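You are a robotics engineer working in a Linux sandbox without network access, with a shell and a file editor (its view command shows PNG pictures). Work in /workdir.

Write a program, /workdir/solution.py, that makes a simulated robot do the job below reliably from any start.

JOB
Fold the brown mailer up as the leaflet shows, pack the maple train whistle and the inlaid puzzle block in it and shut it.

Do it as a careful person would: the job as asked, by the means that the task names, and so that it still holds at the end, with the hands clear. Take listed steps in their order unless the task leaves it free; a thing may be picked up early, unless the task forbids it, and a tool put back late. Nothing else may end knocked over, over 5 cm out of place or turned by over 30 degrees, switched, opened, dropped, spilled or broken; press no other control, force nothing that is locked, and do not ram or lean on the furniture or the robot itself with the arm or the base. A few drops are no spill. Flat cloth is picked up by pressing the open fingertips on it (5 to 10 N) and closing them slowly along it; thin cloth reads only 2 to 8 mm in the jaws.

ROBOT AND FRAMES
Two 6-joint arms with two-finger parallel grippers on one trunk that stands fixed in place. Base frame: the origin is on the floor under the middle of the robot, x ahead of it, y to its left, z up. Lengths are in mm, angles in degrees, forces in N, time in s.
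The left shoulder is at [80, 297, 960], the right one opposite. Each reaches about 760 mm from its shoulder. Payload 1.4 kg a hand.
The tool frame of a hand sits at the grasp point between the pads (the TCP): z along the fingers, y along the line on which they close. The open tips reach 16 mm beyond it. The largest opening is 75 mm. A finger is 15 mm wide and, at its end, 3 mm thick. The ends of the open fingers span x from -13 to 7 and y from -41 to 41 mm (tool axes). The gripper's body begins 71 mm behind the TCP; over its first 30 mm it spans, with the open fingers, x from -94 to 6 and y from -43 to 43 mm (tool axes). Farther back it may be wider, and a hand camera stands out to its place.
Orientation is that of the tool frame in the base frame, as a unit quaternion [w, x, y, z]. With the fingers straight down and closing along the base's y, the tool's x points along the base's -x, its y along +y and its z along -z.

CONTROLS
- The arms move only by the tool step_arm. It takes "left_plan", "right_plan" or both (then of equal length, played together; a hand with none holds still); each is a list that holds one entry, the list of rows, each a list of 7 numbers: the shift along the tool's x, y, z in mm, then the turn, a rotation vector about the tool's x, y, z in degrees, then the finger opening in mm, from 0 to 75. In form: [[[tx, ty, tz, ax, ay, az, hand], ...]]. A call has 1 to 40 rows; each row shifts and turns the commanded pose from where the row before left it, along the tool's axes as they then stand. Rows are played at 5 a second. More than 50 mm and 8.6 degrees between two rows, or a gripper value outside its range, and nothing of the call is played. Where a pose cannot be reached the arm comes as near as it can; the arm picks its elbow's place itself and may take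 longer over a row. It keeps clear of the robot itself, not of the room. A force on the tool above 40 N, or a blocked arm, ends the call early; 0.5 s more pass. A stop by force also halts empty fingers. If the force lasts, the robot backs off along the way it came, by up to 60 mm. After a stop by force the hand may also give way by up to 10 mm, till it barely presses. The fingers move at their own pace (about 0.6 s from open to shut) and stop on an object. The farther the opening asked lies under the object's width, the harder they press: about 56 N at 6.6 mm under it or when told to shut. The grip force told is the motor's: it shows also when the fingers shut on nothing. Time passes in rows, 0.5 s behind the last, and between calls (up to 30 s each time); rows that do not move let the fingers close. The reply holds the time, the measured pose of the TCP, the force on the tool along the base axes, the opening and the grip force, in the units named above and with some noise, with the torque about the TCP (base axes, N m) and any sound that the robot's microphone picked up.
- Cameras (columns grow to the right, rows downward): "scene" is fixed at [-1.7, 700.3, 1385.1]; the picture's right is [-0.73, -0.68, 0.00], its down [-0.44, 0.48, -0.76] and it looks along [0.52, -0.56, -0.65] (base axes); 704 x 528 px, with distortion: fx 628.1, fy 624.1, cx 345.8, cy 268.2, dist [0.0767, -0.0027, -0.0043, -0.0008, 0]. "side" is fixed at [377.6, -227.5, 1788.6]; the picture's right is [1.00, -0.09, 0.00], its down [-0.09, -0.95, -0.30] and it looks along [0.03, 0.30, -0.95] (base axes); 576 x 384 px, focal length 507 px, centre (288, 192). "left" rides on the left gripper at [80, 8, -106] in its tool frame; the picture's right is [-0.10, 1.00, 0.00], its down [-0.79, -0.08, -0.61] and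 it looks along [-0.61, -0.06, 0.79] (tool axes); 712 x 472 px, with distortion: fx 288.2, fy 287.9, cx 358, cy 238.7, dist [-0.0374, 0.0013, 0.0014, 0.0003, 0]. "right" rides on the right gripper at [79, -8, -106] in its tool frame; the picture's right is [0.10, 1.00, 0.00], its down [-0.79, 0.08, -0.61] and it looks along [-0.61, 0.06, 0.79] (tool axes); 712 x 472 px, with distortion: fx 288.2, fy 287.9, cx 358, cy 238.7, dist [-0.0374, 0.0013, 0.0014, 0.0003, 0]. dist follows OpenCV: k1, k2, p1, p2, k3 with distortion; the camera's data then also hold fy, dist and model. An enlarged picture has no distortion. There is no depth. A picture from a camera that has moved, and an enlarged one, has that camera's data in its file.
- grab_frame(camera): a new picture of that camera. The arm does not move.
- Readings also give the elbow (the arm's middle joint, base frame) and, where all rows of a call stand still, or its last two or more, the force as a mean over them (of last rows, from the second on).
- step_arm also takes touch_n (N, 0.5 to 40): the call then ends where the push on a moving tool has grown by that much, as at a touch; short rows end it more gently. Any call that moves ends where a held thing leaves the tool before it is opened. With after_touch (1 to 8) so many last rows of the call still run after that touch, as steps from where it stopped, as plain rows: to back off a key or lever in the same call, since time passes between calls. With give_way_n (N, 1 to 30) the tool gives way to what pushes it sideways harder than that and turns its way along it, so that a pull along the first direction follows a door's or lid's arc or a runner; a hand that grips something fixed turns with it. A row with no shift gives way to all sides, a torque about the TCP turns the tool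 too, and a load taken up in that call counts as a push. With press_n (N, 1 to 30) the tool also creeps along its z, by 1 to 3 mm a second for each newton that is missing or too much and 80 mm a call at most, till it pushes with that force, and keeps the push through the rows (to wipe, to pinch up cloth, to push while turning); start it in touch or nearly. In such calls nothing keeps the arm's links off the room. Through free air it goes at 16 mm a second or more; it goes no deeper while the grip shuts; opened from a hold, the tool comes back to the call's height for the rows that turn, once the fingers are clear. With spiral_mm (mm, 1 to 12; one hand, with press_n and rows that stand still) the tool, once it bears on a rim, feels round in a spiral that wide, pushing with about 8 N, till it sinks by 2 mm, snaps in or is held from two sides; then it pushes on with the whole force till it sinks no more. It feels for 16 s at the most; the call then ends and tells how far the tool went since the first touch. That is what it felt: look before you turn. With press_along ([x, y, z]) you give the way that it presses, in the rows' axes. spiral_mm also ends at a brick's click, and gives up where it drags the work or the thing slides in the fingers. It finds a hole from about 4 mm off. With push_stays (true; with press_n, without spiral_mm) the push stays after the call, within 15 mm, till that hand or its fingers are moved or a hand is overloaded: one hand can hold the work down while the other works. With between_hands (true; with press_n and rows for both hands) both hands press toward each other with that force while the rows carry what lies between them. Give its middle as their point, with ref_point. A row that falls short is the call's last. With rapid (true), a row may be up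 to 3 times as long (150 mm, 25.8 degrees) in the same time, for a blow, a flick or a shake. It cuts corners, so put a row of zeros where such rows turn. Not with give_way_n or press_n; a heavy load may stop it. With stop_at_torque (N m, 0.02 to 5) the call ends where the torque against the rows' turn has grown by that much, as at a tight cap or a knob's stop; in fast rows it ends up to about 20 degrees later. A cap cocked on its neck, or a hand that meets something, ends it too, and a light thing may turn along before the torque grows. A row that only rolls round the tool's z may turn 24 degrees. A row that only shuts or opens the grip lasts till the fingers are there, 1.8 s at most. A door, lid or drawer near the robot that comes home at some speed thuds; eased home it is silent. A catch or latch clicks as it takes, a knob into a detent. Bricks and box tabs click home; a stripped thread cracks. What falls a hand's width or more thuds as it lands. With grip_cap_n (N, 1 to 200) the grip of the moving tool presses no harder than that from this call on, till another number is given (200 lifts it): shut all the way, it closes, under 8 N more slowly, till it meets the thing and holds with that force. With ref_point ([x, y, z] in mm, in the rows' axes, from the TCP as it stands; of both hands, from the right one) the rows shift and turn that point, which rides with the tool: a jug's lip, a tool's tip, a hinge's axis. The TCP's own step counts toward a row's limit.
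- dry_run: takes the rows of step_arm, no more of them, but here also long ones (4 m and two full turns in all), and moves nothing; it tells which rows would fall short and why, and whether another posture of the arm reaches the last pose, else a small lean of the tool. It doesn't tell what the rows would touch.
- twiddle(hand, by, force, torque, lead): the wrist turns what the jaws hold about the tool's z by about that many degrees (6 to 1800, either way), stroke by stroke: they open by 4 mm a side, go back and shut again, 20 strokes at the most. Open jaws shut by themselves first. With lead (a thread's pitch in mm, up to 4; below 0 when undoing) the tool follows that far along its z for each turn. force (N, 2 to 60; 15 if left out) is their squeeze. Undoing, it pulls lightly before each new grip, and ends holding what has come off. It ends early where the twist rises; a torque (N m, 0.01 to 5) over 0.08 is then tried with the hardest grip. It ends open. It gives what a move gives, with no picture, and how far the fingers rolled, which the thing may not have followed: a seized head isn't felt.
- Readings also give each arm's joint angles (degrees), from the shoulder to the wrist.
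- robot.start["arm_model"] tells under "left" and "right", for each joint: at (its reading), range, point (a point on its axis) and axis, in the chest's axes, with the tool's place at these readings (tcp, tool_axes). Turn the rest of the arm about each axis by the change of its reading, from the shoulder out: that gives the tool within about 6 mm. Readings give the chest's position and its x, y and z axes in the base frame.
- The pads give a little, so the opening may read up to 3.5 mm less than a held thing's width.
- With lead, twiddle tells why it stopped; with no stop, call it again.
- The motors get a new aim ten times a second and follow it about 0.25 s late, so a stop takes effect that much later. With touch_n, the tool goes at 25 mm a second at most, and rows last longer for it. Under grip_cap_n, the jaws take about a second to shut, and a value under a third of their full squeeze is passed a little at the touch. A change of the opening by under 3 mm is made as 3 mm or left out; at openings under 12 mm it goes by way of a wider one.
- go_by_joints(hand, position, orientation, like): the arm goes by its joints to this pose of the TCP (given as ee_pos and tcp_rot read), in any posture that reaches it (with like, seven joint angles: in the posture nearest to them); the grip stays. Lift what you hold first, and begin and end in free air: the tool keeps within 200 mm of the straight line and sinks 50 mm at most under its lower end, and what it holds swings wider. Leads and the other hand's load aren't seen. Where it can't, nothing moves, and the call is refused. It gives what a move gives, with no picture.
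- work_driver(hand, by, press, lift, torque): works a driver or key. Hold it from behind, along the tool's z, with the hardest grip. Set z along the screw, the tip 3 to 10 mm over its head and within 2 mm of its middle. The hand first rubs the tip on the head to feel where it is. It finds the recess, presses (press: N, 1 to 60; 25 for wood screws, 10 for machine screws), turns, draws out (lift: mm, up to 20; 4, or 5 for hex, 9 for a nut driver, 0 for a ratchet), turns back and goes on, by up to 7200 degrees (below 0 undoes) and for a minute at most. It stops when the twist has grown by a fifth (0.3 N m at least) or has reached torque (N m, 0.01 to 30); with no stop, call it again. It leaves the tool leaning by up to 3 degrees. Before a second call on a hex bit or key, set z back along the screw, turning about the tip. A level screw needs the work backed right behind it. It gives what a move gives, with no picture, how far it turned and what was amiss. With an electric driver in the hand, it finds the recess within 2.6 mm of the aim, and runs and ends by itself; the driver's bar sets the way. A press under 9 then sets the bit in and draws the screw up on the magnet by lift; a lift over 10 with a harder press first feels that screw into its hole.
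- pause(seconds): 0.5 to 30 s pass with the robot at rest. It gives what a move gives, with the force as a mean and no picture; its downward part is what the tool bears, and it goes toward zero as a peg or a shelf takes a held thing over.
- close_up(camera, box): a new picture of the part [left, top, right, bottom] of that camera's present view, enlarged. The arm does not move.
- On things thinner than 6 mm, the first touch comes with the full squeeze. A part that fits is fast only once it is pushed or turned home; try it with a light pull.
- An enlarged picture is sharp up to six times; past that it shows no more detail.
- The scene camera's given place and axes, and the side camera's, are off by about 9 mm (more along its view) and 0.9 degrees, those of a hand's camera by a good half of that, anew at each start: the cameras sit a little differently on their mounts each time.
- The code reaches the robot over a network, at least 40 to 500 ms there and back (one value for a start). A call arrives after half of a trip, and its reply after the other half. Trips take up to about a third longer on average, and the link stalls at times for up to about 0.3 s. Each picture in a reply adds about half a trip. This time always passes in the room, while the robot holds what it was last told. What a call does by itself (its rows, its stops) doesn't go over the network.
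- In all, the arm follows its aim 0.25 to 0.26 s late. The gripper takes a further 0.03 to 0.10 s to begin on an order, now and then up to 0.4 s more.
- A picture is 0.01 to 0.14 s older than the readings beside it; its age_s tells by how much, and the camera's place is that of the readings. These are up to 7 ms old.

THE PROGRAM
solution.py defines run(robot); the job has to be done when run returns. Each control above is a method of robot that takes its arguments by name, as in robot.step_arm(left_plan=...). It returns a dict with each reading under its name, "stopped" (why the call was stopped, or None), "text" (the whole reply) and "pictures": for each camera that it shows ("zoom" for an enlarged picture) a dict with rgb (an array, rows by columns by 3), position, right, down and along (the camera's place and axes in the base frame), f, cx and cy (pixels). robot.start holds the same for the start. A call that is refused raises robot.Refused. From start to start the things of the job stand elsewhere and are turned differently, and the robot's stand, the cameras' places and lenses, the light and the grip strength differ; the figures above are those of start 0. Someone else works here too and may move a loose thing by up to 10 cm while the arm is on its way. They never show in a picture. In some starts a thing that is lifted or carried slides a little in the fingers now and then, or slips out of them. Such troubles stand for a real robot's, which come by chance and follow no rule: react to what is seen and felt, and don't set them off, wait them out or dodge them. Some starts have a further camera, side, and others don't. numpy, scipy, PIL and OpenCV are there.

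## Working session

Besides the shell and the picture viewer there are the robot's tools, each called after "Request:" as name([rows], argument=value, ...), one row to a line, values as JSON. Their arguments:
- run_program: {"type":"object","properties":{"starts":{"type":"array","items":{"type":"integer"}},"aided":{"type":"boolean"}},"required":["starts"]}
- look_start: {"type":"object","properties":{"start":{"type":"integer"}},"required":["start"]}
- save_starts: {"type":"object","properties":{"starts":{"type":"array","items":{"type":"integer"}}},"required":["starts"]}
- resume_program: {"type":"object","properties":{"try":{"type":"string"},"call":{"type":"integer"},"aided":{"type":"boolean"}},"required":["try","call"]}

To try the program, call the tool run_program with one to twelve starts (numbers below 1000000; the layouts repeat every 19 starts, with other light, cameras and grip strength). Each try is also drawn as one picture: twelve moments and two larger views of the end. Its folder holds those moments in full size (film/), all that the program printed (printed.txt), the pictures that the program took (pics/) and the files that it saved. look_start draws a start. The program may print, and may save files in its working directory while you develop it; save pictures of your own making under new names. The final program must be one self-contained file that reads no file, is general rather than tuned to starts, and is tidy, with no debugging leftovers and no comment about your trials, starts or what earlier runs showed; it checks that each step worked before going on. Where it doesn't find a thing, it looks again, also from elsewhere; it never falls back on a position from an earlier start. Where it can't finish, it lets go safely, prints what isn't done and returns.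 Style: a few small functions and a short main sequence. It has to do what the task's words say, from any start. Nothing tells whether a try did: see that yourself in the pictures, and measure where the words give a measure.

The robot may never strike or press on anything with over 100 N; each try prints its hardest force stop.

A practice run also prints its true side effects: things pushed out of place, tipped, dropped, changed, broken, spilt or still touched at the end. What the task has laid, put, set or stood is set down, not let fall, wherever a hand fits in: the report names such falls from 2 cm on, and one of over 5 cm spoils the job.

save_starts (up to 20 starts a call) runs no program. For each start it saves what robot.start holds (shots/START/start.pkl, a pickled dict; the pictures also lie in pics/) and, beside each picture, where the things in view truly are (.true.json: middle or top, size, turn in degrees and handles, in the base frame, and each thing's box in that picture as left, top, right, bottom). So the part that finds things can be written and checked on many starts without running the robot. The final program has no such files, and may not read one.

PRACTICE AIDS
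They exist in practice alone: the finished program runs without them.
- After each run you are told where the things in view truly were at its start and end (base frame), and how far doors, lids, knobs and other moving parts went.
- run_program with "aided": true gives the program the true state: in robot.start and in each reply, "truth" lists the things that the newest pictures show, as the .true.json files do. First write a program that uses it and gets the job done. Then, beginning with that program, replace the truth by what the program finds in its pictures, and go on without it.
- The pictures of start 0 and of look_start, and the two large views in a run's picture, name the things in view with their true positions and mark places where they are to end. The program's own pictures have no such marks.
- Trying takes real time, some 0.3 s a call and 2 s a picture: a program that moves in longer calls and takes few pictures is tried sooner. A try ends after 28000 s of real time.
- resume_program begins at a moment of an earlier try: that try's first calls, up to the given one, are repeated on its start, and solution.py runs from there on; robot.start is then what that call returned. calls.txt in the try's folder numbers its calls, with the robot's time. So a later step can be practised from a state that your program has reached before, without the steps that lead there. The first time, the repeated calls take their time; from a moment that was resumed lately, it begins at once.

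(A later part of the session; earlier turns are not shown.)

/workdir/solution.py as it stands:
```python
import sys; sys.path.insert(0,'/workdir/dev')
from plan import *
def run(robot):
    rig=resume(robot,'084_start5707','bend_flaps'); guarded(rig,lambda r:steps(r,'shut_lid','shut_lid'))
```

```bash
cd /workdir; cat runs/085_start5707/log.txt | cut -c1-200; sed -i 's/084_start5707/084_start5726/' solution.py
```

```text
--- steadied left close_lid
plan steadied flatten right 10 cost 4.7
[642] glance 94/150 [1.3 1.3 0.4] !! off [-4.1  1.7  0.6] 
[656] roll r[ 60.6 -62.5 113. ] F[-3 -2  1] w6/24 l[ 60.8  59.5 125.2] F[0 0 1] w5/58 lid=-3 tuck=45 LW=172 RW=172 | [346.  60.   6.] z743 t1
--- steadied left close_lid
[661] unrolled l[ 41.8 126.9 151.8] F[-1 -2  1] w75/0 lid=-4 tuck=45 LW=104 RW=172 | [348.  67.   3.] z742 t0
[666] t=2467 seen 0.63 lid=-5 tuck=45 LW=102 RW=173 | [354.  65.   2.] 
--- steadied left close_lid
MARK close 666 t=2467 lid=-4 tuck=45 LW=104 RW=172 | [348.  67.   2.] z742 t1 12:24
plan steadied close_lid left 24 cost 4.7
[668] glance 83/121 [ 0.2 -0.6  1.1] 
[681] roll l[ 60.1   5.7 166.8] F[0 0 4] w43/1 r[ 64.3 -57.5 115.2] F[ 1 -1 -3] w6/58 lid=-3 tuck=106 LW=104 RW=172 | [354.  69.   2.] z742 t0
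[682] vee l[ 51.1   5.4 161. ] F[5 0 4] w40/1 r[ 63.8 -59.1 113.3] F[ 0 -1  0] w6/58 lid=-3 tuck=113 LW=104 RW=172 | [354.  69.   2.] z742 t0
[684] crease tuck 114
[688] unrolled r[  39.7 -131.7  118.6] F[ 1 -1 -1] w75/0 lid=6 tuck=106 LW=103 RW=104 | [356.  69.   3.] z741 t0
back up 1.111687217517798
[694] close lag -6 l[ 19.6   6.6 149.5] F[ 3 -1  4] w40/1 r[ 66.  -16.   46.9] F[-3 -1  1] w0/44 lid=16 tuck=107 LW=103 RW=103 | [355.  70.   3.] z741 t0
[695] close lag -3 l[ 11.8   6.6 143. ] F[ 3 -1  5] w38/2 r[ 65.6 -15.9  45.1] F[-1 -1  1] w0/44 lid=23 tuck=111 LW=103 RW=103 | [355.  70.   3.] z741 t0
[696] close lag 1 l[  4.9   6.9 135.3] F[ 2 -1  5] w38/2 r[ 65.3 -15.6  42.8] F[5 1 0] w0/45 lid=29 tuck=114 LW=103 RW=103 | [354.  70.   3.] z741 t0
[697] close lag 4 l[ -3.3   7.1 125.2] F[0 0 4] w38/2 r[ 64.5 -14.9  43.6] F[ 2 -1  1] w0/44 lid=37 tuck=116 LW=103 RW=103 | [354.  70.   3.] z741 t0
[698] close lag 9 l[ -9.9   6.9 116.4] F[-1 -1  4] w38/3 r[ 63.6 -15.   42.5] F[ 1 -1  1] w0/44 lid=44 tuck=116 LW=103 RW=103 | [354.  70.   3.] z741 t0
[699] close lag 13 l[-16.4   6.8 105. ] F[-3  0  5] w38/5 r[ 63.3 -14.9  42.9] F[4 0 0] w0/44 lid=52 tuck=116 LW=103 RW=103 | [354.  70.   3.] z741 t0
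[700] close lag 13 l[-21.3   5.7  88.8] F[-6  2  6] w38/6 r[ 63.7 -14.5  42.3] F[ 2 -1  0] w0/45 lid=64 tuck=116 LW=103 RW=103 | [355.  70.   3.] z741 t0
[701] close lag 6 l[-21.7   5.5  81.6] F[-7  1  7] w38/7 r[ 64.3 -14.4  42.3] F[ 3 -1  0] w0/44 lid=69 tuck=116 LW=103 RW=103 | [355.  70.   3.] z742 t0
[702] close lag 1 l[-21.8   5.4  76.9] F[-7  0  6] w38/6 r[ 64.8 -14.2  42.2] F[ 3 -1  1] w0/44 lid=73 tuck=116 LW=103 RW=103 | [355.  70.   3.] z741 t0
[703] close lag -3 l[-34.7   0.1  77.1] F[0 0 3] w48/0 r[ 62.8 -16.2  42.9] F[-5 -2  1] w0/45 lid=75 tuck=101 LW=103 RW=103 | [349.  69.   3.] z741 t0
[704] close lag -6 l[-36.9   1.2  69.8] F[-1  0  2] w48/0 r[ 62.5 -16.5  42.8] F[-4 -2  1] w0/45 lid=83 tuck=96 LW=103 RW=103 | [349.  69.   3.] z741 t0
[705] close lag -5 l[-37.4   1.3  62.9] F[ 1 -1  4] w48/1 r[ 62.4 -16.2  42.9] F[ 1 -1  0] w0/44 lid=88 tuck=91 LW=103 RW=103 | [349.  69.   3.] z741 t0
[706] close lag -3 l[-38.9   0.9  59.5] F[-1  2 10] w51/0 r[ 61.5 -16.2  41.3] F[2 0 0] w0/44 lid=92 tuck=88 LW=103 RW=103 | [349.  69.   3.] z741 t0
[707] close lag -4 l[-39.    1.7  58.3] F[-2  2 16] w51/0 r[ 61.4 -16.2  41.3] F[2 0 0] w0/44 lid=92 tuck=88 LW=103 RW=103 | [349.  69.   3.] z741 t0
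[708] close lag -9 l[-45.5   4.1 113.5] F[ 0  0 -2] w51/0 r[ 61.3 -16.1  41.2] F[1 0 0] w0/44 lid=91 tuck=88 LW=103 RW=103 | [340.  76.   2.] z741 t0
[718] t=2602 seen 0.64 lid=92 tuck=91 LW=103 RW=102 | [346.  76.   2.] 
MARK shut_lid 718 t=2602 lid=91 tuck=88 LW=103 RW=103 | [340.  76.   2.] z741 t0 12:26
DONE lid=91 tuck=88 LW=103 RW=103 | [340.  76.   2.] z741 t0
```

Request:
resume_program(try="084_start5726", call=680, aided=true)

```text
start 5726: the program ran to its end; ended at 2507 s after 77 calls; force stops 0; side effects: none; picture: runs/086_start5726/film.png
truly, at the start (base frame, mm): brown mailer middle [264.0, 111.0, 741.0], turned -87.0 degrees; maple train whistle middle [251.0, -220.0, 752.0], turned -139.0 degrees; brown mailer inside top [268.0, 112.0, 743.0], turned -87.0 degrees; inlaid puzzle block middle [305.0, -288.0, 752.0], turned -146.0 degrees; order tray middle [279.0, -255.0, 746.0], turned -142.0 degrees; brown mailer right inner wall middle [272.0, -81.0, 741.0], turned to 0.0 degrees (shut 90.0, open 0.0); brown mailer right wall top middle [271.0, -49.0, 741.0], turned to 0.0 degrees (shut 90.0, open 0.0); brown mailer front wall middle [175.0, 107.0, 741.0], turned to 0.0 degrees (shut 90.0, open 0.0); brown mailer back wall middle [352.0, 115.0, 741.0], turned to -0.0 degrees (shut 90.0, open 0.0); brown mailer right outer wall middle [269.0, -16.0, 741.0], turned to -0.0 degrees (shut 90.0, open 0.0); brown mailer right front ear middle [182.0, -13.0, 741.0], turned to -0.0 degrees (shut 90.0, open 0.0); brown mailer right back ear middle [356.0, -6.0, 741.0], turned to 0.0 degrees (shut 90.0, open 0.0); brown mailer left outer wall middle [258.0, 239.0, 741.0], turned to -0.0 degrees (shut 90.0, open 0.0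); brown mailer left front ear middle [171.0, 228.0, 741.0], turned to -0.0 degrees (shut 90.0, open 0.0); brown mailer left back ear middle [345.0, 236.0, 741.0], turned to 0.0 degrees (shut 90.0, open 0.0); brown mailer right lid wing middle [445.0, 11.0, 741.0], turned to 0.0 degrees (shut 90.0, open 0.0)
truly, at the end (base frame, mm): brown mailer middle [347.0, 73.0, 741.0], turned -88.0 degrees; maple train whistle middle [380.0, 67.0, 751.0], turned -87.0 degrees; inlaid puzzle block middle [332.0, 43.0, 751.0], turned -87.0 degrees; order tray middle [275.0, -250.0, 746.0], turned -142.0 degrees; brown mailer left wall top middle [344.0, 168.0, 801.0], turned to 88.9 degrees (shut 90.0, open 0.0); brown mailer left front ear middle [310.0, 167.0, 770.0], turned to 89.5 degrees (shut 90.0, open 0.0); brown mailer left outer wall middle [344.0, 171.0, 771.0], turned to 89.5 degrees (shut 90.0, open 0.0); brown mailer left inner wall middle [344.0, 164.0, 772.0], turned to 90.4 degrees (shut 90.0, open 0.0); brown mailer left lid wing middle [344.0, 155.0, 777.0], turned to 103.2 degrees (shut 90.0, open 0.0); brown mailer left back ear middle [376.0, 169.0, 769.0], turned to 89.5 degrees (shut 90.0, open 0.0)
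truly, parts that move: brown mailer right inner wall turns from 90 (shut) to 0 (open) degrees: 0 at the start, 0 to 110.7 on the way, 87.4 at the end; brown mailer right wall top turns from 90 (shut) to 0 (open) degrees: 0 at the start, 0 to 93.9 on the way, 91.9 at the end; brown mailer front wall turns from 90 (shut) to 0 (open) degrees: 0 at the start, -1 to 137.2 on the way, 89.3 at the end; brown mailer back wall turns from 90 (shut) to 0 (open) degrees: -0 at the start, -0.5 to 147 on the way, 91.1 at the end; brown mailer right outer wall turns from 90 (shut) to 0 (open) degrees: -0 at the start, -0.6 to 90.4 on the way, 89.5 at the end; brown mailer right front ear turns from 90 (shut) to 0 (open) degrees: -0 at the start, -3.6 to 161.7 on the way, 89.5 at the end; brown mailer right back ear turns from 90 (shut) to 0 (open) degrees: 0 at the start, -26.5 to 152 on the way, 89.5 at the end; brown mailer left outer wall turns from 90 (shut) to 0 (open) degrees: -0 at the start, -0 to 90.4 on the way, 89.5 at the end
DONE lid=91 tuck=88 LW=103 RW=103 | [347.  73.   2.] z741 t0
```

```bash
cd /workdir; grep -E "close lag|roll|vee" runs/086_start5726/log.txt | cut -c1-170; cat src/h_sides.py; cat src/i_pack.py
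```

```text
[696] roll r[ 55.5 -57.4 113.4] F[-2 -4  1] w6/58 l[ 58.1  67.1 126.4] F[1 2 0] w4/58 lid=-3 tuck=45 LW=172 RW=172 | [353.  59.   5.] z742 t0
[701] unrolled l[ 36.6 137.7 154.9] F[-2 -1  1] w75/0 lid=-3 tuck=45 LW=104 RW=172 | [354.  63.   3.] z742 t0
[721] roll l[ 57.6   5.5 164.4] F[0 1 4] w44/1 r[ 60.2 -53.8 115.2] F[ 2 -1 -4] w6/59 tuck=109 LW=104 RW=172 | [359.  66.   3.] z742 t0
[722] vee l[ 46.9   5.1 157.8] F[5 0 5] w39/7 r[ 60.7 -55.9 113.1] F[-2 -1  0] w6/58 tuck=116 LW=103 RW=172 | [358.  66.   3.] z742 t0
[728] unrolled r[  37.1 -124.7  116.3] F[-2  1  1] w75/0 lid=5 tuck=112 LW=103 RW=104 | [358.  67.   3.] z741 t0
[733] close lag -7 l[ 19.2   5.9 147.8] F[ 3 -1  5] w38/2 r[ 63.7 -16.9  44.4] F[0 0 0] w0/44 lid=15 tuck=112 LW=103 RW=104 | [358.  67.   3.] z741 t0
[734] close lag -3 l[ 11.3   5.8 141.8] F[ 2 -1  5] w38/1 r[ 62.1 -16.6  43.7] F[-2 -1  0] w0/45 lid=21 tuck=114 LW=103 RW=103 | [358.  67.   3.] z741 t0
[735] close lag -0 l[  3.5   6.5 133.2] F[ 1 -1  6] w38/2 r[ 61.7 -16.5  43.7] F[-1 -1  1] w0/45 lid=28 tuck=116 LW=103 RW=103 | [358.  67.   3.] z741 t0
[736] close lag 3 l[ -5.    7.  124.3] F[-1 -1  6] w39/4 r[ 60.9 -15.8  44.9] F[ 1 -1  0] w0/44 lid=36 tuck=116 LW=103 RW=103 | [358.  67.   3.] z741 t0
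[737] close lag 9 l[-11.5   6.8 115.9] F[-3 -1  7] w39/5 r[ 60.3 -15.8  44.1] F[3 0 0] w0/44 lid=43 tuck=116 LW=103 RW=103 | [358.  67.   3.] z741 t0
[738] close lag 13 l[-17.9   6.3 104.5] F[-6  1  8] w39/5 r[ 60.2 -15.7  40.5] F[ 7  1 -1] w0/45 lid=51 tuck=116 LW=103 RW=103 | [358.  67.   3.] z741 t0
[739] close lag 13 l[-21.    5.   88.7] F[-6  1  6] w39/6 r[ 62.6 -14.8  41.7] F[6 0 0] w0/44 lid=64 tuck=116 LW=103 RW=103 | [360.  66.   3.] z742 t0
[740] close lag 5 l[-20.8   4.9  81. ] F[-7  1  6] w39/4 r[ 63.3 -14.5  41.8] F[6 0 0] w0/45 lid=70 tuck=116 LW=103 RW=103 | [361.  66.   3.] z743 t1
[741] close lag 2 l[-21.5   4.7  77.9] F[-6  2  6] w39/5 r[ 63.2 -14.6  41.8] F[ 6  0 -1] w0/45 lid=72 tuck=116 LW=103 RW=103 | [361.  66.   3.] z742 t1
[742] close lag -5 l[-35.2   2.4  76. ] F[-1  1  2] w51/1 r[ 62.2 -16.8  41.3] F[ 3  1 -1] w0/44 lid=75 tuck=101 LW=103 RW=103 | [357.  65.   2.] z741 t0
[743] close lag -6 l[-37.5   2.5  69.6] F[-1  1  2] w51/0 r[ 62.2 -16.8  41.3] F[ 2  0 -1] w0/44 lid=83 tuck=96 LW=103 RW=103 | [356.  65.   2.] z741 t0
[744] close lag -7 l[-38.6   2.6  61.2] F[1 0 4] w51/1 r[ 61.5 -16.6  40.8] F[1 0 0] w0/44 lid=89 tuck=90 LW=103 RW=103 | [356.  65.   2.] z741 t0
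[745] close lag -4 l[-39.2   2.1  58.4] F[0 1 9] w50/0 r[ 60.6 -17.1  42.5] F[0 0 0] w0/45 lid=91 tuck=88 LW=103 RW=103 | [356.  65.   2.] z741 t0
[746] close lag -5 l[-38.8   3.7  57.5] F[-1  1 15] w50/0 r[ 60.6 -17.1  42.5] F[0 0 0] w0/45 lid=91 tuck=88 LW=103 RW=103 | [356.  65.   2.] z741 t0
[747] close lag -10 l[-47.6   6.5 112.1] F[ 0  0 -2] w50/0 r[ 60.6 -17.1  42.5] F[-1  0  0] w0/45 lid=91 tuck=88 LW=103 RW=103 | [347.  73.   2.] z741 t0
# ---------------------------------------------------------------- ears and side walls

WORKING_PLACE = {LEFT: (400, 195, 0), RIGHT: (368, 180, 20)}      # where each hand gets at its side of the mailer
PACKING_PLACE = (380, 65, -30)
# Points on the edges of the shut fingers.
STYLUS = np.array([(x, y * np.interp(z, (-60, -13, 0, 16), (26, 7, 4.5, 2.3)), z) for z in range(16, -70, -4)
                   for x in np.linspace(np.interp(z, (-52, -40, 16), (-90, -58, -4)), 8, 4) for y in (-1, 1)])


def hold_plan(rig, arm):
    """Pinch the front wall from above, near the arm's own end and leaning away from the other."""
    lean, flip, along = grid(range(-10, 56, 5), (1, -1), (40, 50, 60))
    grasps = grasps_at(-105, arm.side * along, -between(-X, arm.side * Y, lean), flip)
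    body = apply(panel_pose("front", {"front": 90}) @ grasps, BODY_BALLS[:, :3])
    crowding = np.exp(-(arm.side * body[..., 1] - BODY_BALLS[:, 3]).min(1) / 25)
    return plan(rig, arm, grip_stages(rig, "front", grasps, [{"front": 87}], crowding))


def take_hold(rig, arm):
    if rig.other(arm).holds:
        let_go(rig, rig.other(arm))
        park(rig, rig.other(arm))
        raise Astray
    held, = pinch(rig, hold_plan(rig, arm))
    rig.move({arm: [replace(held, push=(0, 0, -4))]})
    rig.belief.expect({"front": 87}, 4)


def hold(rig, arm):
    insist(rig, "the front wall cannot be held", lambda: arm.holds, take_hold, arm)


def set_ear(rig, arm, wall):
    """Pinch a folded ear from above and bring it, and its wall, square."""
    ear = ear_of(wall, arm.side)
    slant, flip = grid(range(0, 61, 5), (1, -1))
    grasps = grasps_at(OUTWARD[wall] * 99, arm.side * 130, -between(OUTWARD[wall] * X, arm.side * Y, slant), flip)
    stages = grip_stages(rig, ear, grasps, [{}, {wall: 92, ear: 90}, {wall: 86, ear: 90}])
    _, beyond, square = pinch(rig, plan(rig, arm, stages))
    rig.move({arm: [beyond]}, pace=6, rest=8)
    rig.st("beyond", arm)
    rig.move({arm: [square]}, pace=3)
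    let_go(rig, arm)
    rig.belief.expect({wall: 84, ear: 90}, 4)


def stylus_stage(name, angles, spot, outward, tilts, slants, back, push=0, strictness=0):
    """The shut fingers' tip on the underside of a panel, at a spot of the flat blank.

    The hand is tilted off the panel's face, and slanted from a direction along it toward the panel's far edge.
    The stricter, the less the fingers may touch the panel farther along that direction than their tip."""
    tilt, slant, roll = grid(tilts, slants, range(-180, 180, 15))
    fingers = -between(between(outward, np.cross(Z, PANELS[name].axis), slant), -Z, tilt)
    rotation = axes_from(fingers, Z) @ turn(Z, roll)
    points = vec(*spot, 0) + (STYLUS - FINGERTIP) @ rotation.swapaxes(1, 2)
    heights = np.where(outside_by(name, points) < 0, points[..., 2], 0)
    proud = heights.max(1, keepdims=True)
    beyond = np.where(heights > proud - 1.5, (points - vec(*spot, 0)) @ outward, 0).max(1)
    ways = touch(vec(*spot, 0) - proud * Z - back * fingers, rotation, push=push * Z)
    costs = (proud[:, 0] / 10) ** 2 + strictness * (beyond / 10) ** 2
    return Stage(ways.within(panel_pose(name, angles)), angles, (name,), costs)


def ear_plan(rig, arm, wall):
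    """Sweep an ear in; a back ear low at first, or its wall would tip over and its edge catch on the side flap."""
    ear, angles = ear_of(wall, arm.side), rig.belief.angles

    def stage(bend, push=2, back=0):
        low = np.clip((90 - bend) / 50, 0, 1) * (wall == "back" and push > 0)
        spot = OUTWARD[wall] * (87 - 10 * low), arm.side * 135
        return stylus_stage(ear, {**angles, ear: bend}, spot, OUTWARD[wall] * X, (-30, -15, 0, 15, 30, 45),
                            (-20, 0, 20, 35, 50, 65), back, push, low)

    start = angles[ear] - 18
    return plan(rig, arm, [stage(start, 0, 55), stage(start, 0), *map(stage, np.linspace(start + 20, 150, 8)),
                           stage(75, 0), stage(70, 0, 55)])


def clear_wing(rig, arm):
    """Bend the lid's wing back if it stands out over the mailer's side."""
    wing = f"{arm.name} wing"
    insist(rig, f"the lid's {wing} is in the way", lambda: rig.belief[wing] < 8 + 2 * max(88 - rig.belief["back"], 0),
           bend, arm, wing, -25)


def fold_ear(rig, arm, wall):
    hold(rig, rig.other(arm))
    _, *ways, loose, clear = approach(rig, ear_plan(rig, arm, wall))
    rig.move({arm: ways}, pace=10)
    rig.call("pause", seconds=20)
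    rig.st("swept", arm)
    rig.move({arm: [*ways[-2:-4:-1], loose, clear]}, pace=15)
    rig.belief.expect({ear_of(wall, arm.side): 86})


def fold_ears(rig):
    move_to(rig, *WORKING_PLACE[LEFT])
    for arm in (rig.right, rig.left):
        for wall in OUTWARD:
            ear = ear_of(wall, arm.side)
            insist(rig, f"the {ear} does not stay in", lambda: rig.belief[ear] > 72, fold_ear, arm, wall)


SPRUNG, STANDING = 25, 80          # a side flap that is higher than this has been lifted before, or is rolled down


def flap_of(side):
    return [f"{HAND[side]} {part}" for part in ("outer", "inner", "rim")]


def side_plan(rig, arm):
    """The shut fingers lift a side flap and bend it over; opening, they roll it down round the ears and squeeze it.

    A flap that is bent over already is taken between the open fingers at once."""
    side, (pitch, along) = arm.side, grid(range(45, 91, 5), range(-35, 11, 5))
    outer, inner = (rig.belief[name] for name in flap_of(side)[:2])

    def stage(y, z, lean, opening, folds, press=0):
        tips = np.column_stack([along, 0 * along + side * y, 0 * along + z])
        ways = touch(tips, turn(X, -side * lean) @ aim(0, pitch), opening, -side, (0, 0, -press))
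        touching = ("table", "floor", *flap_of(side), ear_of("front", side), ear_of("back", side))
        return Stage(ways, dict(zip(flap_of(side), folds)), touching, (along / 40) ** 2 + ((pitch - 90) / 80) ** 2)

    def lifting(rise, radius, lean, opening=0):
        tip = vec(98, 0) + radius * vec(*cos_sin(rise)) - (opening + 2) * (opening > 0) * vec(*cos_sin(-lean))
        return stage(*tip, lean, opening, (max(rise, outer), inner))

    def rolling(dip, squeeze=0):
        y, z = vec(92, 63) - np.interp(dip, (-10, 66), (42, 59)) * vec(*cos_sin(dip))
        lean = np.interp(dip, (0, 60), (25, 0))
        return stage(y, z, lean, (102 - squeeze - y) / cos_sin(lean)[0], (90, 45 + dip / 2), 2 * (dip > -20))

    if outer > STANDING:
        stages = [stage(74, z, 0, 38, (90, 90)) for z in (85, 16)]
    elif outer > SPRUNG and inner > 35:
        rises = outer - 12, outer - 12, *np.linspace(outer - 10, 95, 7)
        stages = [*map(lifting, rises, (110, 75, *[48] * 7), (50, 50, *np.linspace(50, 27, 7)), [62] * 9),
                  *(rolling(dip, 6) for dip in (-10, 15, 35, 52, 66))]
    else:
        low = max(outer - 20, 6.5)
        stages = [*map(lifting, (low + 4, low - 1, low, *np.linspace(low + 18, 85, 4)), (160, 140, 110, *[104] * 4),
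                       (50, 50, 50, 50, 43, 35, 28)), *map(rolling, (-60, -35, -10, 15, 35, 52, 66))]
    return plan(rig, arm, [*stages, stage(94, 16, 0, 0, (90, 90))])


def slide(rig, holder, target):
    """Take the mailer to a place with the hand that holds its front wall."""
    held = holder.way.within(inverse(rig.belief.place))
    stops = np.linspace(rig.belief["place"], target, 5)[1:]
    rig.move({holder: [replace(held.within(on_table(stop)), push=(0, 0, -1)) for stop in stops]}, pace=6)
    rig.move({holder: [held.within(on_table(target))]}, rest=3)
    rig.belief.reset("place", target, (8, 8, 4))
    survey(rig)


def make_way(rig, arm):
    """Have the other hand hold the mailer in a good place, with the wing and the back ear out of a side's way."""
    hold(rig, rig.other(arm))
    target = clear_place(rig, *WORKING_PLACE[arm.side])
    if not is_at(rig, target):
        slide(rig, rig.other(arm), target)
    clear_wing(rig, arm)
    askew = rig.belief["back"] < 83 or abs(rig.belief[ear_of("back", arm.side)] - 90) > 5
    if askew and rig.belief[f"{arm.name} outer"] <= SPRUNG:
        set_ear(rig, arm, "back")


def roll_side(rig, arm, ways):
    """Roll a side flap up and over; if it lies flat, the other hand tips the mailer for the fingers to get under it."""
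    side, holder = arm.side, rig.other(arm)
    far_edge = 100 if rig.belief[f"{holder.name} outer"] > 60 else 150
    held, pivot = holder.way, rig.belief.place @ pose(-side * far_edge * Y)
    if rig.belief[f"{arm.name} outer"] <= SPRUNG:
        tipped = held.within(pivot @ pose(rotation=turn(X, side * 9.5)) @ inverse(pivot))
        rig.move({holder: [replace(tipped, push=(0, 0, 0))]}, pace=4)
    rig.move({arm: ways[1:3]}, pace=10)
    rig.st("under", arm)
    rig.move({arm: [ways[3]], holder: [held]}, pace=6)
    rig.move({arm: ways[4:]}, pace=10)
    rig.st("over", arm)


def latch(rig, arm, shut, clicks):
    """Squeeze a rolled-down wall and bear on it ever more off-centre, which drives its tabs into their slots."""
    along = apply(shut.tool, FINGERTIP)[0]

    def way(opening, lean=0, press=0, lever=0):
        tip, rotation = vec(along, arm.side * 94.5, 25), turn(X, arm.side * lean) @ shut.tool[:3, :3]
        return replace(touch(tip, rotation, opening, 0, (0, 0, -press)).within(rig.belief.place),
                       at=FINGERTIP - lever * arm.side * Y @ rotation)

    rig.move({arm: [way(18)]}, pace=4, rest=2)
    rig.settle(arm, within=3)
    rig.move({arm: [way(0)]}, rest=4)
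    rig.st("regrip", arm)
    if rig.other(arm).holds:
        let_go(rig, rig.other(arm))
        park(rig, rig.other(arm))
    for lean, press, lever in zip(range(0, 13, 2), (9, 14, 17, 19, 20, 20, 20), (20, 65, 95, 115, 130, 145, 155)):
        if not rig.move({arm: [way(0, lean, press, lever)]}, pace=1, rest=3, again=0) or rig.clicks >= clicks:
            break
        rig.st(f"lean {lean}", arm)
    rig.st(f"lean {lean}", arm)
    rig.move({arm: [way(0, lean / 2, 6, 50)]}, pace=2)


def fold_side(rig, arm, clicks):
    standing = rig.belief[f"{arm.name} outer"] > STANDING
    if not standing:
        make_way(rig, arm)
    found = side_plan(rig, arm)
    ways = approach(rig, found)
    if not standing:
        roll_side(rig, arm, ways[:10])
    rig.move({arm: ways[1 if standing else 10:]}, pace=6, rest=4)
    rig.st("shut", arm, rig.other(arm))
    rig.mark(f"squeezed {arm.name}")
    rig.belief.expect({**dict.fromkeys(flap_of(arm.side)[:2], 90), "front": 88, "back": 88}, 7)
    if 5 < arm.width < 16:
        latch(rig, arm, found.ways[-1], clicks)
    let_go(rig, arm, back=80)


def rim_plan(rig, arm):
    """The push leans inward, or it would tip the mailer over its edge."""
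    heading, pitch, tilt = grid((90, -90), (80, 85, 90, 95, 100), range(0, 21, 5))
    rotation = turn(Y, -tilt) @ aim(heading, pitch)

    def stage(height, press):
        tips = vec(0, arm.side * 92, height) + 3 * rotation[:, :, 0]
        ways = touch(tips, rotation, 50, 0, -press * vec(0, 0.18 * arm.side, 1))
        touching = (*flap_of(arm.side), *(ear_of(wall, arm.side) for wall in OUTWARD))
        return Stage(ways, {}, touching, ((pitch - 90) / 10) ** 2 + (tilt / 5) ** 2, np.arange(len(tilt)))

    pressing = [stage(63, press) for press in (5, 10, 15, 21, 12, 0)]
    return plan(rig, arm, [stage(85, 0), stage(64, 0), *pressing, stage(90, 0)])


def press_rim(rig, arm):
    """Press on a side wall's rim with both fingertips, which drives its tabs all the way home."""
    _, *ways = approach(rig, rim_plan(rig, arm))
    for way in ways:
        rig.move({arm: [way]}, pace=6, rest=3)
        rig.st("rim", arm)
        if apply(arm.tool, FINGERTIP)[2] < TABLE + 52:
            rig.move({arm: ways[-1:]}, pace=6)
            raise Astray
    rig.seated.add(arm.side)


def fold_sides(rig):
    for arm in (rig.left, rig.right):
        clicks = rig.clicks + 2                  # each of a wall's two tabs clicks as it drops into its slot
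        insist(rig, f"the {arm.name} side wall has not clicked home", lambda: rig.clicks >= clicks,
               fold_side, arm, clicks, tries=6)
        rig.belief.fix({f"{arm.name} {part}": 90 for part in ("outer", "inner", "front ear", "back ear")})
        rig.mark(f"side {arm.name}")
    rig.belief.fix({"front": 90, "back": 90})
    move_to(rig, *PACKING_PLACE)
    rig.mark("turned")
    for arm in rig.arms.values():
        insist(rig, f"the {arm.name} side wall is not pressed home", lambda: arm.side in rig.seated, press_rim, arm)
# ---------------------------------------------------------------- packing

def pack_plan(rig, arm, item):
    """Take an item across its width and lay it along a wall of the mailer, leaning away from that wall."""
    lying, width = inverse(rig.belief.place) @ item.pose, item.size[1]

    def stage(centre, heading, leans, favoured, up, opening, touching):
        pitch, flip, lean, tip = grid(range(60, 121, 10), (0, 180), leans, (-10, -5, 0, 5, 10))
        grasps = touch((0, 0, 2.5 - item.size[2] / 2), aim(0, pitch)).tool @ pose(3 * X)
        rise = up + width / 2 * abs(cos_sin(lean)[1]) + (opening < width + 10) * item.size[0] / 2 * abs(cos_sin(tip)[1])
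        rotation = turn(Z, heading) @ turn(X, lean) @ turn(Y, tip) @ turn(Z, flip)
        tools = pose(centre + np.outer(rise, Z), rotation) @ grasps
        costs = ((lean - favoured) / 6) ** 2 + ((pitch - 90) / 30) ** 2 + (tip / 7) ** 2
        costs += 1e3 * (opening > width + 10) * abs(tip)
        costs += np.exp(np.minimum(-ease(arm, Way(pose(60 * (up == 0) * Z) @ rig.belief.place @ tools, opening)), 10))
        return Stage(Way(tools, opening, (0, 0, -1.5 * (up == 0))), {}, touching, costs, pitch)

    heading, away = to_twist(lying)[5], -np.sign(item.spot)
    taking = [stage(lying[:3, 3], heading, range(-15, 16, 3), 0, up, width + 22, ("tray", "table")) for up in (55, 0)]
    bed = vec(item.spot, arm.side * (60 - item.size[0] / 2), BOARD + item.size[2] / 2)
    laying = [stage(bed, 90, away * np.arange(2, 26, 2), away * 11, up, width + 5, ("table", "floor"))
              for up in (80, 0)]
    return plan(rig, arm, taking + laying)


def pick_up(rig, arm, item, above, around):
    """Grip an item as it is seen to lie from just above it, and lift it; gives the waypoint at which it was taken."""
    lying = item.pose
    travel(rig, arm, above)
    rig.settle(arm)
    if not rig.spot(rig.picture(arm.name), item, lying[:3, 3], 30):
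        raise Astray
    change = to_twist(inverse(lying) @ item.pose)
    change[5] = wrapped(change[5], 180)
    log("item", change, item.score)
    if np.linalg.norm(change) > 30:
        raise Astray
    around = around.within(lying @ from_twist(change) @ inverse(lying))
    rig.move({arm: [around.shifted(28 * Z)]}, pace=10)
    rig.settle(arm)
    rig.move({arm: [around]}, pace=6, rest=2)
    rig.st("around", arm)
    if apply(arm.tool, FINGERTIP)[2] < apply(around.tool, FINGERTIP)[2] + 9:
        rig.move({arm: [replace(around, opening=0)]}, rest=5, grip_cap_n=200)
    rig.st("grip", arm)
    if abs(arm.width - item.size[1] + 1) > 4:
        rig.move({arm: [around, around.shifted(55 * Z)]}, pace=10)
        raise Astray
    rig.move({arm: [replace(around.shifted(30 * Z), opening=0)]}, pace=10)
    spots = np.column_stack(grid(np.linspace(-0.5, 0.5, 6), (-0.5, 0.5), [0])) * (item.size - 16)
    arm.load = np.column_stack([apply(inverse(around.tool) @ item.pose, spots), np.full(len(spots), 17)])
    return around


def set_down(rig, arm, laid):
    """Lower the held item till it rests, and draw the opened fingers off it."""
    above = replace(laid.shifted(55 * Z), opening=0)
    if np.linalg.norm(above.tool[:3, 3] - arm.tool[:3, 3]) > 70:
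        travel(rig, arm, above)
    arm.load = arm.load[:0]
    if not arm.holds:
        let_go(rig, arm, back=0)
        raise Astray
    rig.move({arm: [above, replace(laid.shifted(10 * Z), opening=0), replace(laid, opening=0)]}, pace=8, rest=3)
    rig.st("laid", arm)
    rig.move({arm: [replace(laid, push=(0, 0, 0))]}, rest=4)
    rig.move({arm: [laid.shifted(-25 * laid.tool[:3, 2]), laid.shifted(80 * Z)]}, pace=8)


def pack(rig, item):
    """Put an item into the mailer; if the mailer turns out to have moved, put the item back."""
    bed = apply(rig.belief.place, item.spot * X)
    find(rig, item, *[each.pose[:3, 3] for each in (item, rig.tray) if each.pose is not None], bed)
    if is_packed(rig, item):
        return
    found = min((pack_plan(rig, arm, item) for arm in rig.arms.values()), key=lambda each: each.cost)
    if found.cost > HOPELESS:
        raise Unfinished(f"the {item.name} is out of reach")
    arm, (above, around, over, laid) = found.arm, found.ways
    park(rig, rig.other(arm))
    taken = pick_up(rig, arm, item, above.within(rig.belief.place), around.within(rig.belief.place))
    try:
        approach(rig, replace(found, ways=[replace(over, opening=0)]))
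    except Unfinished:
        set_down(rig, arm, taken)
        raise
    set_down(rig, arm, laid.within(rig.belief.place))
    rig.spot(rig.picture(arm.name), item, bed, 50)
    rig.belief.expect()


def is_packed(rig, item):
    return item.pose is not None and (abs(apply(inverse(rig.belief.place), item.pose[:3, 3])[:2]) < (48, 70)).all()


def pack_items(rig):
    move_to(rig, *PACKING_PLACE)
    for item in rig.items:
        insist(rig, f"the {item.name} is not in the mailer", lambda: is_packed(rig, item), pack, item)
```

```bash
cd /workdir; cat src/c_mailer.py
```

```text
# ---------------------------------------------------------------- the mailer's shape

BOARD = 3.0
CREASE_RANGE = {"front": (-1, 125), "back": (-1, 125), "lid": (-60, 92), "tuck": (-30, 130), "outer": (-1, 95),
                "inner": (-2, 90), "ear": (-30, 135), "wing": (-30, 176)}


@dataclass
class Panel:
    parent: str
    hinge: np.ndarray      # a point on the crease, in the flat blank
    axis: np.ndarray
    corners: np.ndarray    # convex outline in the flat blank, counter-clockwise


def make_panels():
    def panel(parent, hinge, axis, corners):
        hull = cv2.convexHull(np.float32(corners))[:, 0]
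        return Panel(parent, vec(*hinge, BOARD / 2), axis, hull.astype(float))

    def mirrored(corners, sx, sy):
        return [(sx * x, sy * y) for x, y in corners]

    def wide(corners):
        return corners + mirrored(corners, 1, -1)

    def long(corners, side):
        return mirrored(corners, 1, side) + mirrored(corners, -1, side)

    ear = [(62, 95), (116, 95), (114, 125.5), (100, 150.3), (66, 150.3), (62, 147)]
    wing = [(121.5, 88), (227, 88), (209.5, 137.5), (170.5, 137.5), (154, 129.5), (141, 121), (132, 113),
            (126, 105), (122.3, 96)]
    panels = {
        "floor": panel("", (0, 0), X, wide([(59, 98.2), (-59, 98.2)])),
        "front": panel("floor", (-59, 0), Y, wide([(-59, 95.7), (-118.3, 95.7)])),
        "back": panel("floor", (59, 0), -Y, wide([(59, 95.7), (118.5, 95.7)])),
        "lid": panel("back", (118.3, 0), -Y, wide([(118.5, 88), (233.7, 88)])),
        "tuck": panel("lid", (233.7, 0), -Y, wide([(233.7, 82.7), (264, 82.7), (276, 80), (284, 71), (286.5, 60)])),
    }
    for side, name in HAND.items():
        for part, parent, crease, corners in (
                ("outer", "floor", 98.2, long([(60.6, 98.2), (60.6, 157.5)], side)),
                ("rim", f"{name} outer", 157.3, long([(56.6, 157.5), (56.6, 164)], side)),
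                ("inner", f"{name} rim", 164, long([(56.3, 164), (53.6, 222)], side)),
                ("front ear", "front", 95, mirrored(ear, -1, side)),
                ("back ear", "back", 95, mirrored(ear, 1, side)),
                ("wing", "lid", 87.7, mirrored(wing, 1, side))):
            panels[f"{name} {part}"] = panel(parent, (0, side * crease), side * X, corners)
    return panels


PANELS = make_panels()
FOLDED_BY = {name: name.replace("rim", "inner") for name in list(PANELS)[1:]}     # both creases of a rim bend alike
HINGES = list(dict.fromkeys(FOLDED_BY.values()))


def springs_back_to(angle):
    """Where a crease comes to rest after it has been folded this far."""
    return 0.57 * angle - 6.6


def crease_turn(name, angles):
    fold = turn(PANELS[name].axis, angles[FOLDED_BY[name]])
    return pose(PANELS[name].hinge - fold @ PANELS[name].hinge, fold)


def panel_pose(name, angles):
    """The pose that takes a panel from the flat blank to where it is when the creases are at these angles."""
    return np.eye(4) if name == "floor" else panel_pose(PANELS[name].parent, angles) @ crease_turn(name, angles)


def panel_poses(place, angles):
    poses = {"floor": place}
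    for name in FOLDED_BY:
        poses[name] = poses[PANELS[name].parent] @ crease_turn(name, angles)
    return poses


@cache
def carried_by(crease):
    """For each panel, whether it turns with the one that is joined on at this crease."""
    return sum((carried_by(name) for name in PANELS if PANELS[name].parent == crease), np.isin(list(PANELS), crease))


def hanging_on(hinges):
    return np.any([carried_by(name) & (hinge in hinges) for name, hinge in FOLDED_BY.items()], 0)


def edge_normals(corners):
    edges = np.roll(corners, -1, 0) - corners
    return unit(np.column_stack([edges[:, 1], -edges[:, 0]]))


NORMALS = {name: edge_normals(panel.corners) for name, panel in PANELS.items()}


def outside_by(name, points):
    """How far points of the flat blank's plane lie outside a panel (below zero: inside)."""
    return (points[..., :2] @ NORMALS[name].T - (PANELS[name].corners * NORMALS[name]).sum(1)).max(-1)


def outline_samples(spacing=4.0):
    """Points along all panels' borders: panel's number, point, outward normal, number of its crease or 0."""
    samples = []
    for number, (name, panel) in enumerate(PANELS.items()):
        for start, end, normal in zip(panel.corners, np.roll(panel.corners, -1, 0), NORMALS[name]):
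            count = max(1, int(np.linalg.norm(end - start) / spacing))
            for point in start + np.outer((np.arange(count) + 0.5) / count, end - start):
                joined = [k for k, other in enumerate(PANELS)
                          if other != name and outside_by(other, point + normal) < 0.3]
                tab = name.endswith("inner") and abs(point[1]) > 221 and 19 < abs(point[0]) < 43
                point = point + (3 * tab + 1.1 * bool(joined)) * normal
                if not (name == "front" and point[0] < -118 and abs(point[1]) < 12):
                    samples.append((number, (*point, 0), (*normal, 0), max(number, *joined) if joined else 0))
    for x in np.r_[-41:-20:spacing, 21:42:spacing]:
        for y, inward in ((89.7, 1), (94.6, -1), (-89.7, -1), (-94.6, 1)):
            samples.append((0, (x, y, 0), (0, inward, 0), 0))
    return [np.array(column) for column in zip(*samples)]


SAMPLE_PANEL, SAMPLE_POINT, SAMPLE_NORMAL, SAMPLE_CREASE = outline_samples()
CORNER_POINT = np.array([(*corner, BOARD / 2, 1) for panel in PANELS.values() for corner in panel.corners])
CORNER_PANEL = np.repeat(np.arange(len(PANELS)), [len(panel.corners) for panel in PANELS.values()])
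FIRST_CORNER = np.searchsorted(CORNER_PANEL, np.arange(len(PANELS)))
NEXT_CORNER = np.concatenate([np.roll(each, -1) for each in np.split(np.arange(len(CORNER_PANEL)), FIRST_CORNER[1:])])


def mailer_points(place, angles):
    """The outline's points in the base frame."""
    poses = np.array(list(panel_poses(place, angles).values()))[SAMPLE_PANEL]
    return dot(poses[:, :3, :3], SAMPLE_POINT[:, None]) + poses[:, :3, 3]
```

```bash
cd /workdir; for r in 084_start5717 084_start5718 084_start5710; do echo == $r; grep -E "MARK (turned|fold_sides)|\] rim|press_rim" runs/$r/log.txt | cut -c1-170; done
```

```text
== 084_start5717
MARK turned 477 t=1618 LO=90 LT=79 LI=101 Lf=90 Lb=90 RO=90 RT=79 RI=100 Rf=90 Rb=90 | [388.  64. -29.] z741 t0 11:46
--- press_rim left
plan insist press_rim left 9 cost 11.7
[483] rim l[ 1.  88.5 66.4] F[0 0 1] w50/0 LO=90 LT=79 LI=101 Lf=90 Lb=90 RO=90 RT=79 RI=100 Rf=90 Rb=90 | [388.  64. -29.] z741 t0
[484] rim l[-0.4 87.1 64. ] F[0 1 6] w50/0 LO=90 LT=79 LI=100 Lf=90 Lb=90 RO=90 RT=79 RI=100 Rf=90 Rb=90 | [388.  64. -29.] z741 t0
[485] rim l[-1.3 86.6 62.8] F[ 1  1 11] w49/0 LO=90 LT=80 LI=100 Lf=90 Lb=90 RO=90 RT=79 RI=100 Rf=90 Rb=90 | [388.  64. -29.] z741 t0
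[486] rim l[-2.7 85.9 60.8] F[ 1  2 14] w49/0 RO=90 RT=79 RI=100 Rf=90 Rb=90 | [388.  64. -29.] z741 t0
[487] rim l[-4.8 85.3 58.8] F[ 2  3 20] w49/0 RO=90 RT=79 RI=100 Rf=90 Rb=90 | [387.  64. -29.] z741 t0
[488] rim l[-2.  85.9 61.3] F[ 2  2 13] w49/0 RO=90 RT=79 RI=100 Rf=90 Rb=90 | [387.  64. -29.] z741 t0
[489] rim l[-0.4 87.5 64. ] F[2 1 2] w50/0 RO=90 RT=79 RI=100 Rf=90 Rb=90 | [387.  64. -29.] z741 t0
[490] rim l[-2.6 86.3 89. ] F[ 0  0 -2] w50/0 RO=90 RT=79 RI=100 Rf=90 Rb=90 | [387.  64. -29.] z741 t0
--- press_rim right
plan insist press_rim right 9 cost 22.8
[504] rim r[ -0.4 -94.6  68.1] F[0 1 4] w50/0 RO=90 RT=79 RI=100 Rf=90 Rb=90 | [387.  64. -29.] z741 t0
[505] rim r[ -1.  -93.3  67.2] F[ 0 -2  9] w50/0 RO=90 RT=80 RI=100 Rf=90 Rb=90 | [387.  64. -29.] z741 t0
[506] rim r[ -2.5 -93.   66.8] F[ 0 -3 13] w50/0 RO=90 RT=80 RI=100 Rf=90 Rb=90 | [387.  64. -29.] z741 t0
[507] rim r[ -3.3 -92.9  65.7] F[ 0 -4 18] w50/0 RO=90 RT=84 RI=95 Rf=90 Rb=90 | [387.  64. -29.] z741 t0
[508] rim r[ -3.7 -92.7  64.8] F[ 1 -4 23] w50/0  | [387.  64. -29.] z741 t0
[509] rim r[ -2.8 -92.9  65.6] F[ 1 -2 15] w50/0  | [387.  64. -29.] z741 t0
[510] rim r[ -1.1 -93.6  66.7] F[0 1 6] w50/0  | [387.  64. -29.] z741 t0
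[511] rim r[ -1.4 -96.2  86.1] F[ 0  0 -2] w50/0  | [387.  64. -29.] z741 t0
MARK fold_sides 519 t=1731  | [387.  64. -29.] z741 t0 11:47
== 084_start5718
MARK turned 415 t=1386 LO=90 LT=78 LI=102 Lf=90 Lb=90 RO=90 RT=81 RI=98 Rf=90 Rb=90 | [384.  65. -30.] z741 t0 11:45
--- press_rim left
plan insist press_rim left 9 cost 10.6
[421] rim l[-0.4 88.5 63.6] F[0 0 3] w50/0 LO=90 LT=78 LI=102 Lf=90 Lb=90 RO=90 RT=81 RI=98 Rf=90 Rb=90 | [383.  65. -30.] z741 t0
[422] rim l[-1.1 87.9 62.6] F[-1  1  7] w50/0 LO=90 LT=78 LI=102 Lf=90 Lb=90 RO=90 RT=81 RI=98 Rf=90 Rb=90 | [383.  65. -30.] z741 t0
[423] rim l[-1.5 87.3 61.8] F[ 0  1 12] w50/0 LO=90 LT=78 LI=102 Lf=90 Lb=90 RO=90 RT=81 RI=98 Rf=90 Rb=90 | [383.  65. -30.] z741 t0
[424] rim l[-2.2 87.3 60.1] F[ 1  2 17] w50/0 RO=90 RT=81 RI=98 Rf=90 Rb=90 | [383.  65. -30.] z741 t0
[425] rim l[-4.1 86.6 58.4] F[ 1  3 22] w50/0 RO=90 RT=81 RI=98 Rf=90 Rb=90 | [383.  65. -30.] z741 t0
[426] rim l[-1.8 86.9 60.3] F[ 0  1 13] w50/0 RO=90 RT=81 RI=98 Rf=90 Rb=90 | [383.  65. -30.] z741 t0
[427] rim l[-1.4 87.2 62.1] F[-3  0  0] w50/0 RO=90 RT=81 RI=98 Rf=90 Rb=90 | [383.  65. -30.] z741 t0
[428] rim l[-3.8 87.5 85.7] F[ 1  1 -2] w50/0 RO=90 RT=81 RI=98 Rf=90 Rb=90 | [383.  65. -30.] z741 t0
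--- press_rim right
plan insist press_rim right 9 cost 10.5
[442] rim r[  0.4 -95.   67.8] F[ 0 -1  3] w50/0 RO=90 RT=81 RI=98 Rf=90 Rb=90 | [383.  65. -30.] z741 t0
[443] rim r[ -0.3 -94.   67.1] F[0 0 9] w50/0 RO=90 RT=81 RI=98 Rf=90 Rb=90 | [383.  65. -30.] z741 t0
[444] rim r[ -1.6 -93.4  66.2] F[ 1 -1 13] w50/0 RO=90 RT=83 RI=97 Rf=90 Rb=90 | [383.  65. -30.] z741 t0
[445] rim r[ -2.3 -92.8  65.1] F[ 0 -5 16] w50/0  | [383.  65. -30.] z741 t0
[446] rim r[ -3.  -92.5  63.9] F[ 1 -4 22] w50/0  | [383.  65. -30.] z741 t0
[447] rim r[ -2.2 -92.8  64.8] F[ 0 -1 14] w50/0  | [383.  65. -30.] z741 t0
[448] rim r[ -0.8 -94.2  66.4] F[ 0 -1  4] w50/0  | [383.  65. -30.] z741 t0
[449] rim r[ -0.6 -95.2  85.9] F[ 0  0 -1] w50/0  | [383.  65. -30.] z741 t0
MARK fold_sides 457 t=1500  | [383.  65. -30.] z741 t0 11:46
== 084_start5710
MARK turned 410 t=1388 LO=90 LT=77 LI=102 Lf=90 Lb=90 RO=90 RT=81 RI=98 Rf=90 Rb=90 | [389.  72. -30.] z741 t0 11:45
--- press_rim left
plan insist press_rim left 9 cost 10.5
[415] rim l[ 0.5 88.3 65.9] F[0 0 1] w50/0 LO=90 LT=77 LI=102 Lf=90 Lb=90 RO=90 RT=81 RI=98 Rf=90 Rb=90 | [389.  72. -30.] z741 t0
[416] rim l[-0.6 86.9 63.7] F[1 1 7] w50/0 LO=90 LT=77 LI=102 Lf=90 Lb=90 RO=90 RT=81 RI=98 Rf=90 Rb=90 | [389.  72. -30.] z741 t0
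[417] rim l[-1.3 86.8 62.9] F[ 1  2 11] w50/0 LO=90 LT=77 LI=102 Lf=90 Lb=90 RO=90 RT=81 RI=98 Rf=90 Rb=90 | [389.  72. -30.] z741 t0
[418] rim l[-2.2 86.1 61.1] F[ 1  2 15] w50/0 RO=90 RT=81 RI=98 Rf=90 Rb=90 | [389.  72. -30.] z741 t0
[419] rim l[-3.8 86.1 59.8] F[ 1  3 21] w50/0 RO=90 RT=81 RI=98 Rf=90 Rb=90 | [388.  72. -30.] z741 t0
[420] rim l[-1.8 86.  61.2] F[-1  2 13] w50/0 RO=90 RT=81 RI=98 Rf=90 Rb=90 | [388.  72. -30.] z741 t0
[421] rim l[-0.3 86.5 63. ] F[2 1 3] w50/0 RO=90 RT=81 RI=98 Rf=90 Rb=90 | [388.  72. -30.] z741 t0
[422] rim l[-0.5 86.4 89.3] F[ 0  0 -1] w50/0 RO=90 RT=81 RI=98 Rf=90 Rb=90 | [388.  71. -30.] z741 t0
--- press_rim right
plan insist press_rim right 9 cost 14.9
[436] rim r[ -0.1 -94.5  67.3] F[0 1 3] w50/0 RO=90 RT=81 RI=98 Rf=90 Rb=90 | [388.  71. -30.] z741 t0
[437] rim r[ -1.  -93.2  66.5] F[0 0 9] w50/0 RO=90 RT=81 RI=98 Rf=90 Rb=90 | [388.  71. -30.] z741 t0
[438] rim r[ -2.4 -92.8  65.9] F[ 0 -1 13] w50/0 RO=90 RT=82 RI=97 Rf=90 Rb=90 | [388.  71. -30.] z741 t0
[439] rim r[ -2.8 -92.7  65. ] F[ 0 -2 17] w50/0 RO=90 RT=84 RI=95 Rf=90 Rb=90 | [388.  71. -30.] z741 t0
[440] rim r[ -3.4 -92.4  63.9] F[ 0 -5 22] w50/0  | [388.  71. -30.] z741 t0
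[441] rim r[ -2.4 -92.6  64.6] F[ 1  0 15] w50/0  | [388.  71. -30.] z741 t0
[442] rim r[ -1.  -93.7  65.9] F[-1  0  3] w50/0  | [388.  71. -30.] z741 t0
[443] rim r[ -0.2 -96.9  85.5] F[ 0  0 -2] w50/0  | [388.  71. -30.] z741 t0
MARK fold_sides 451 t=1502  | [388.  71. -30.] z741 t0 11:46
```

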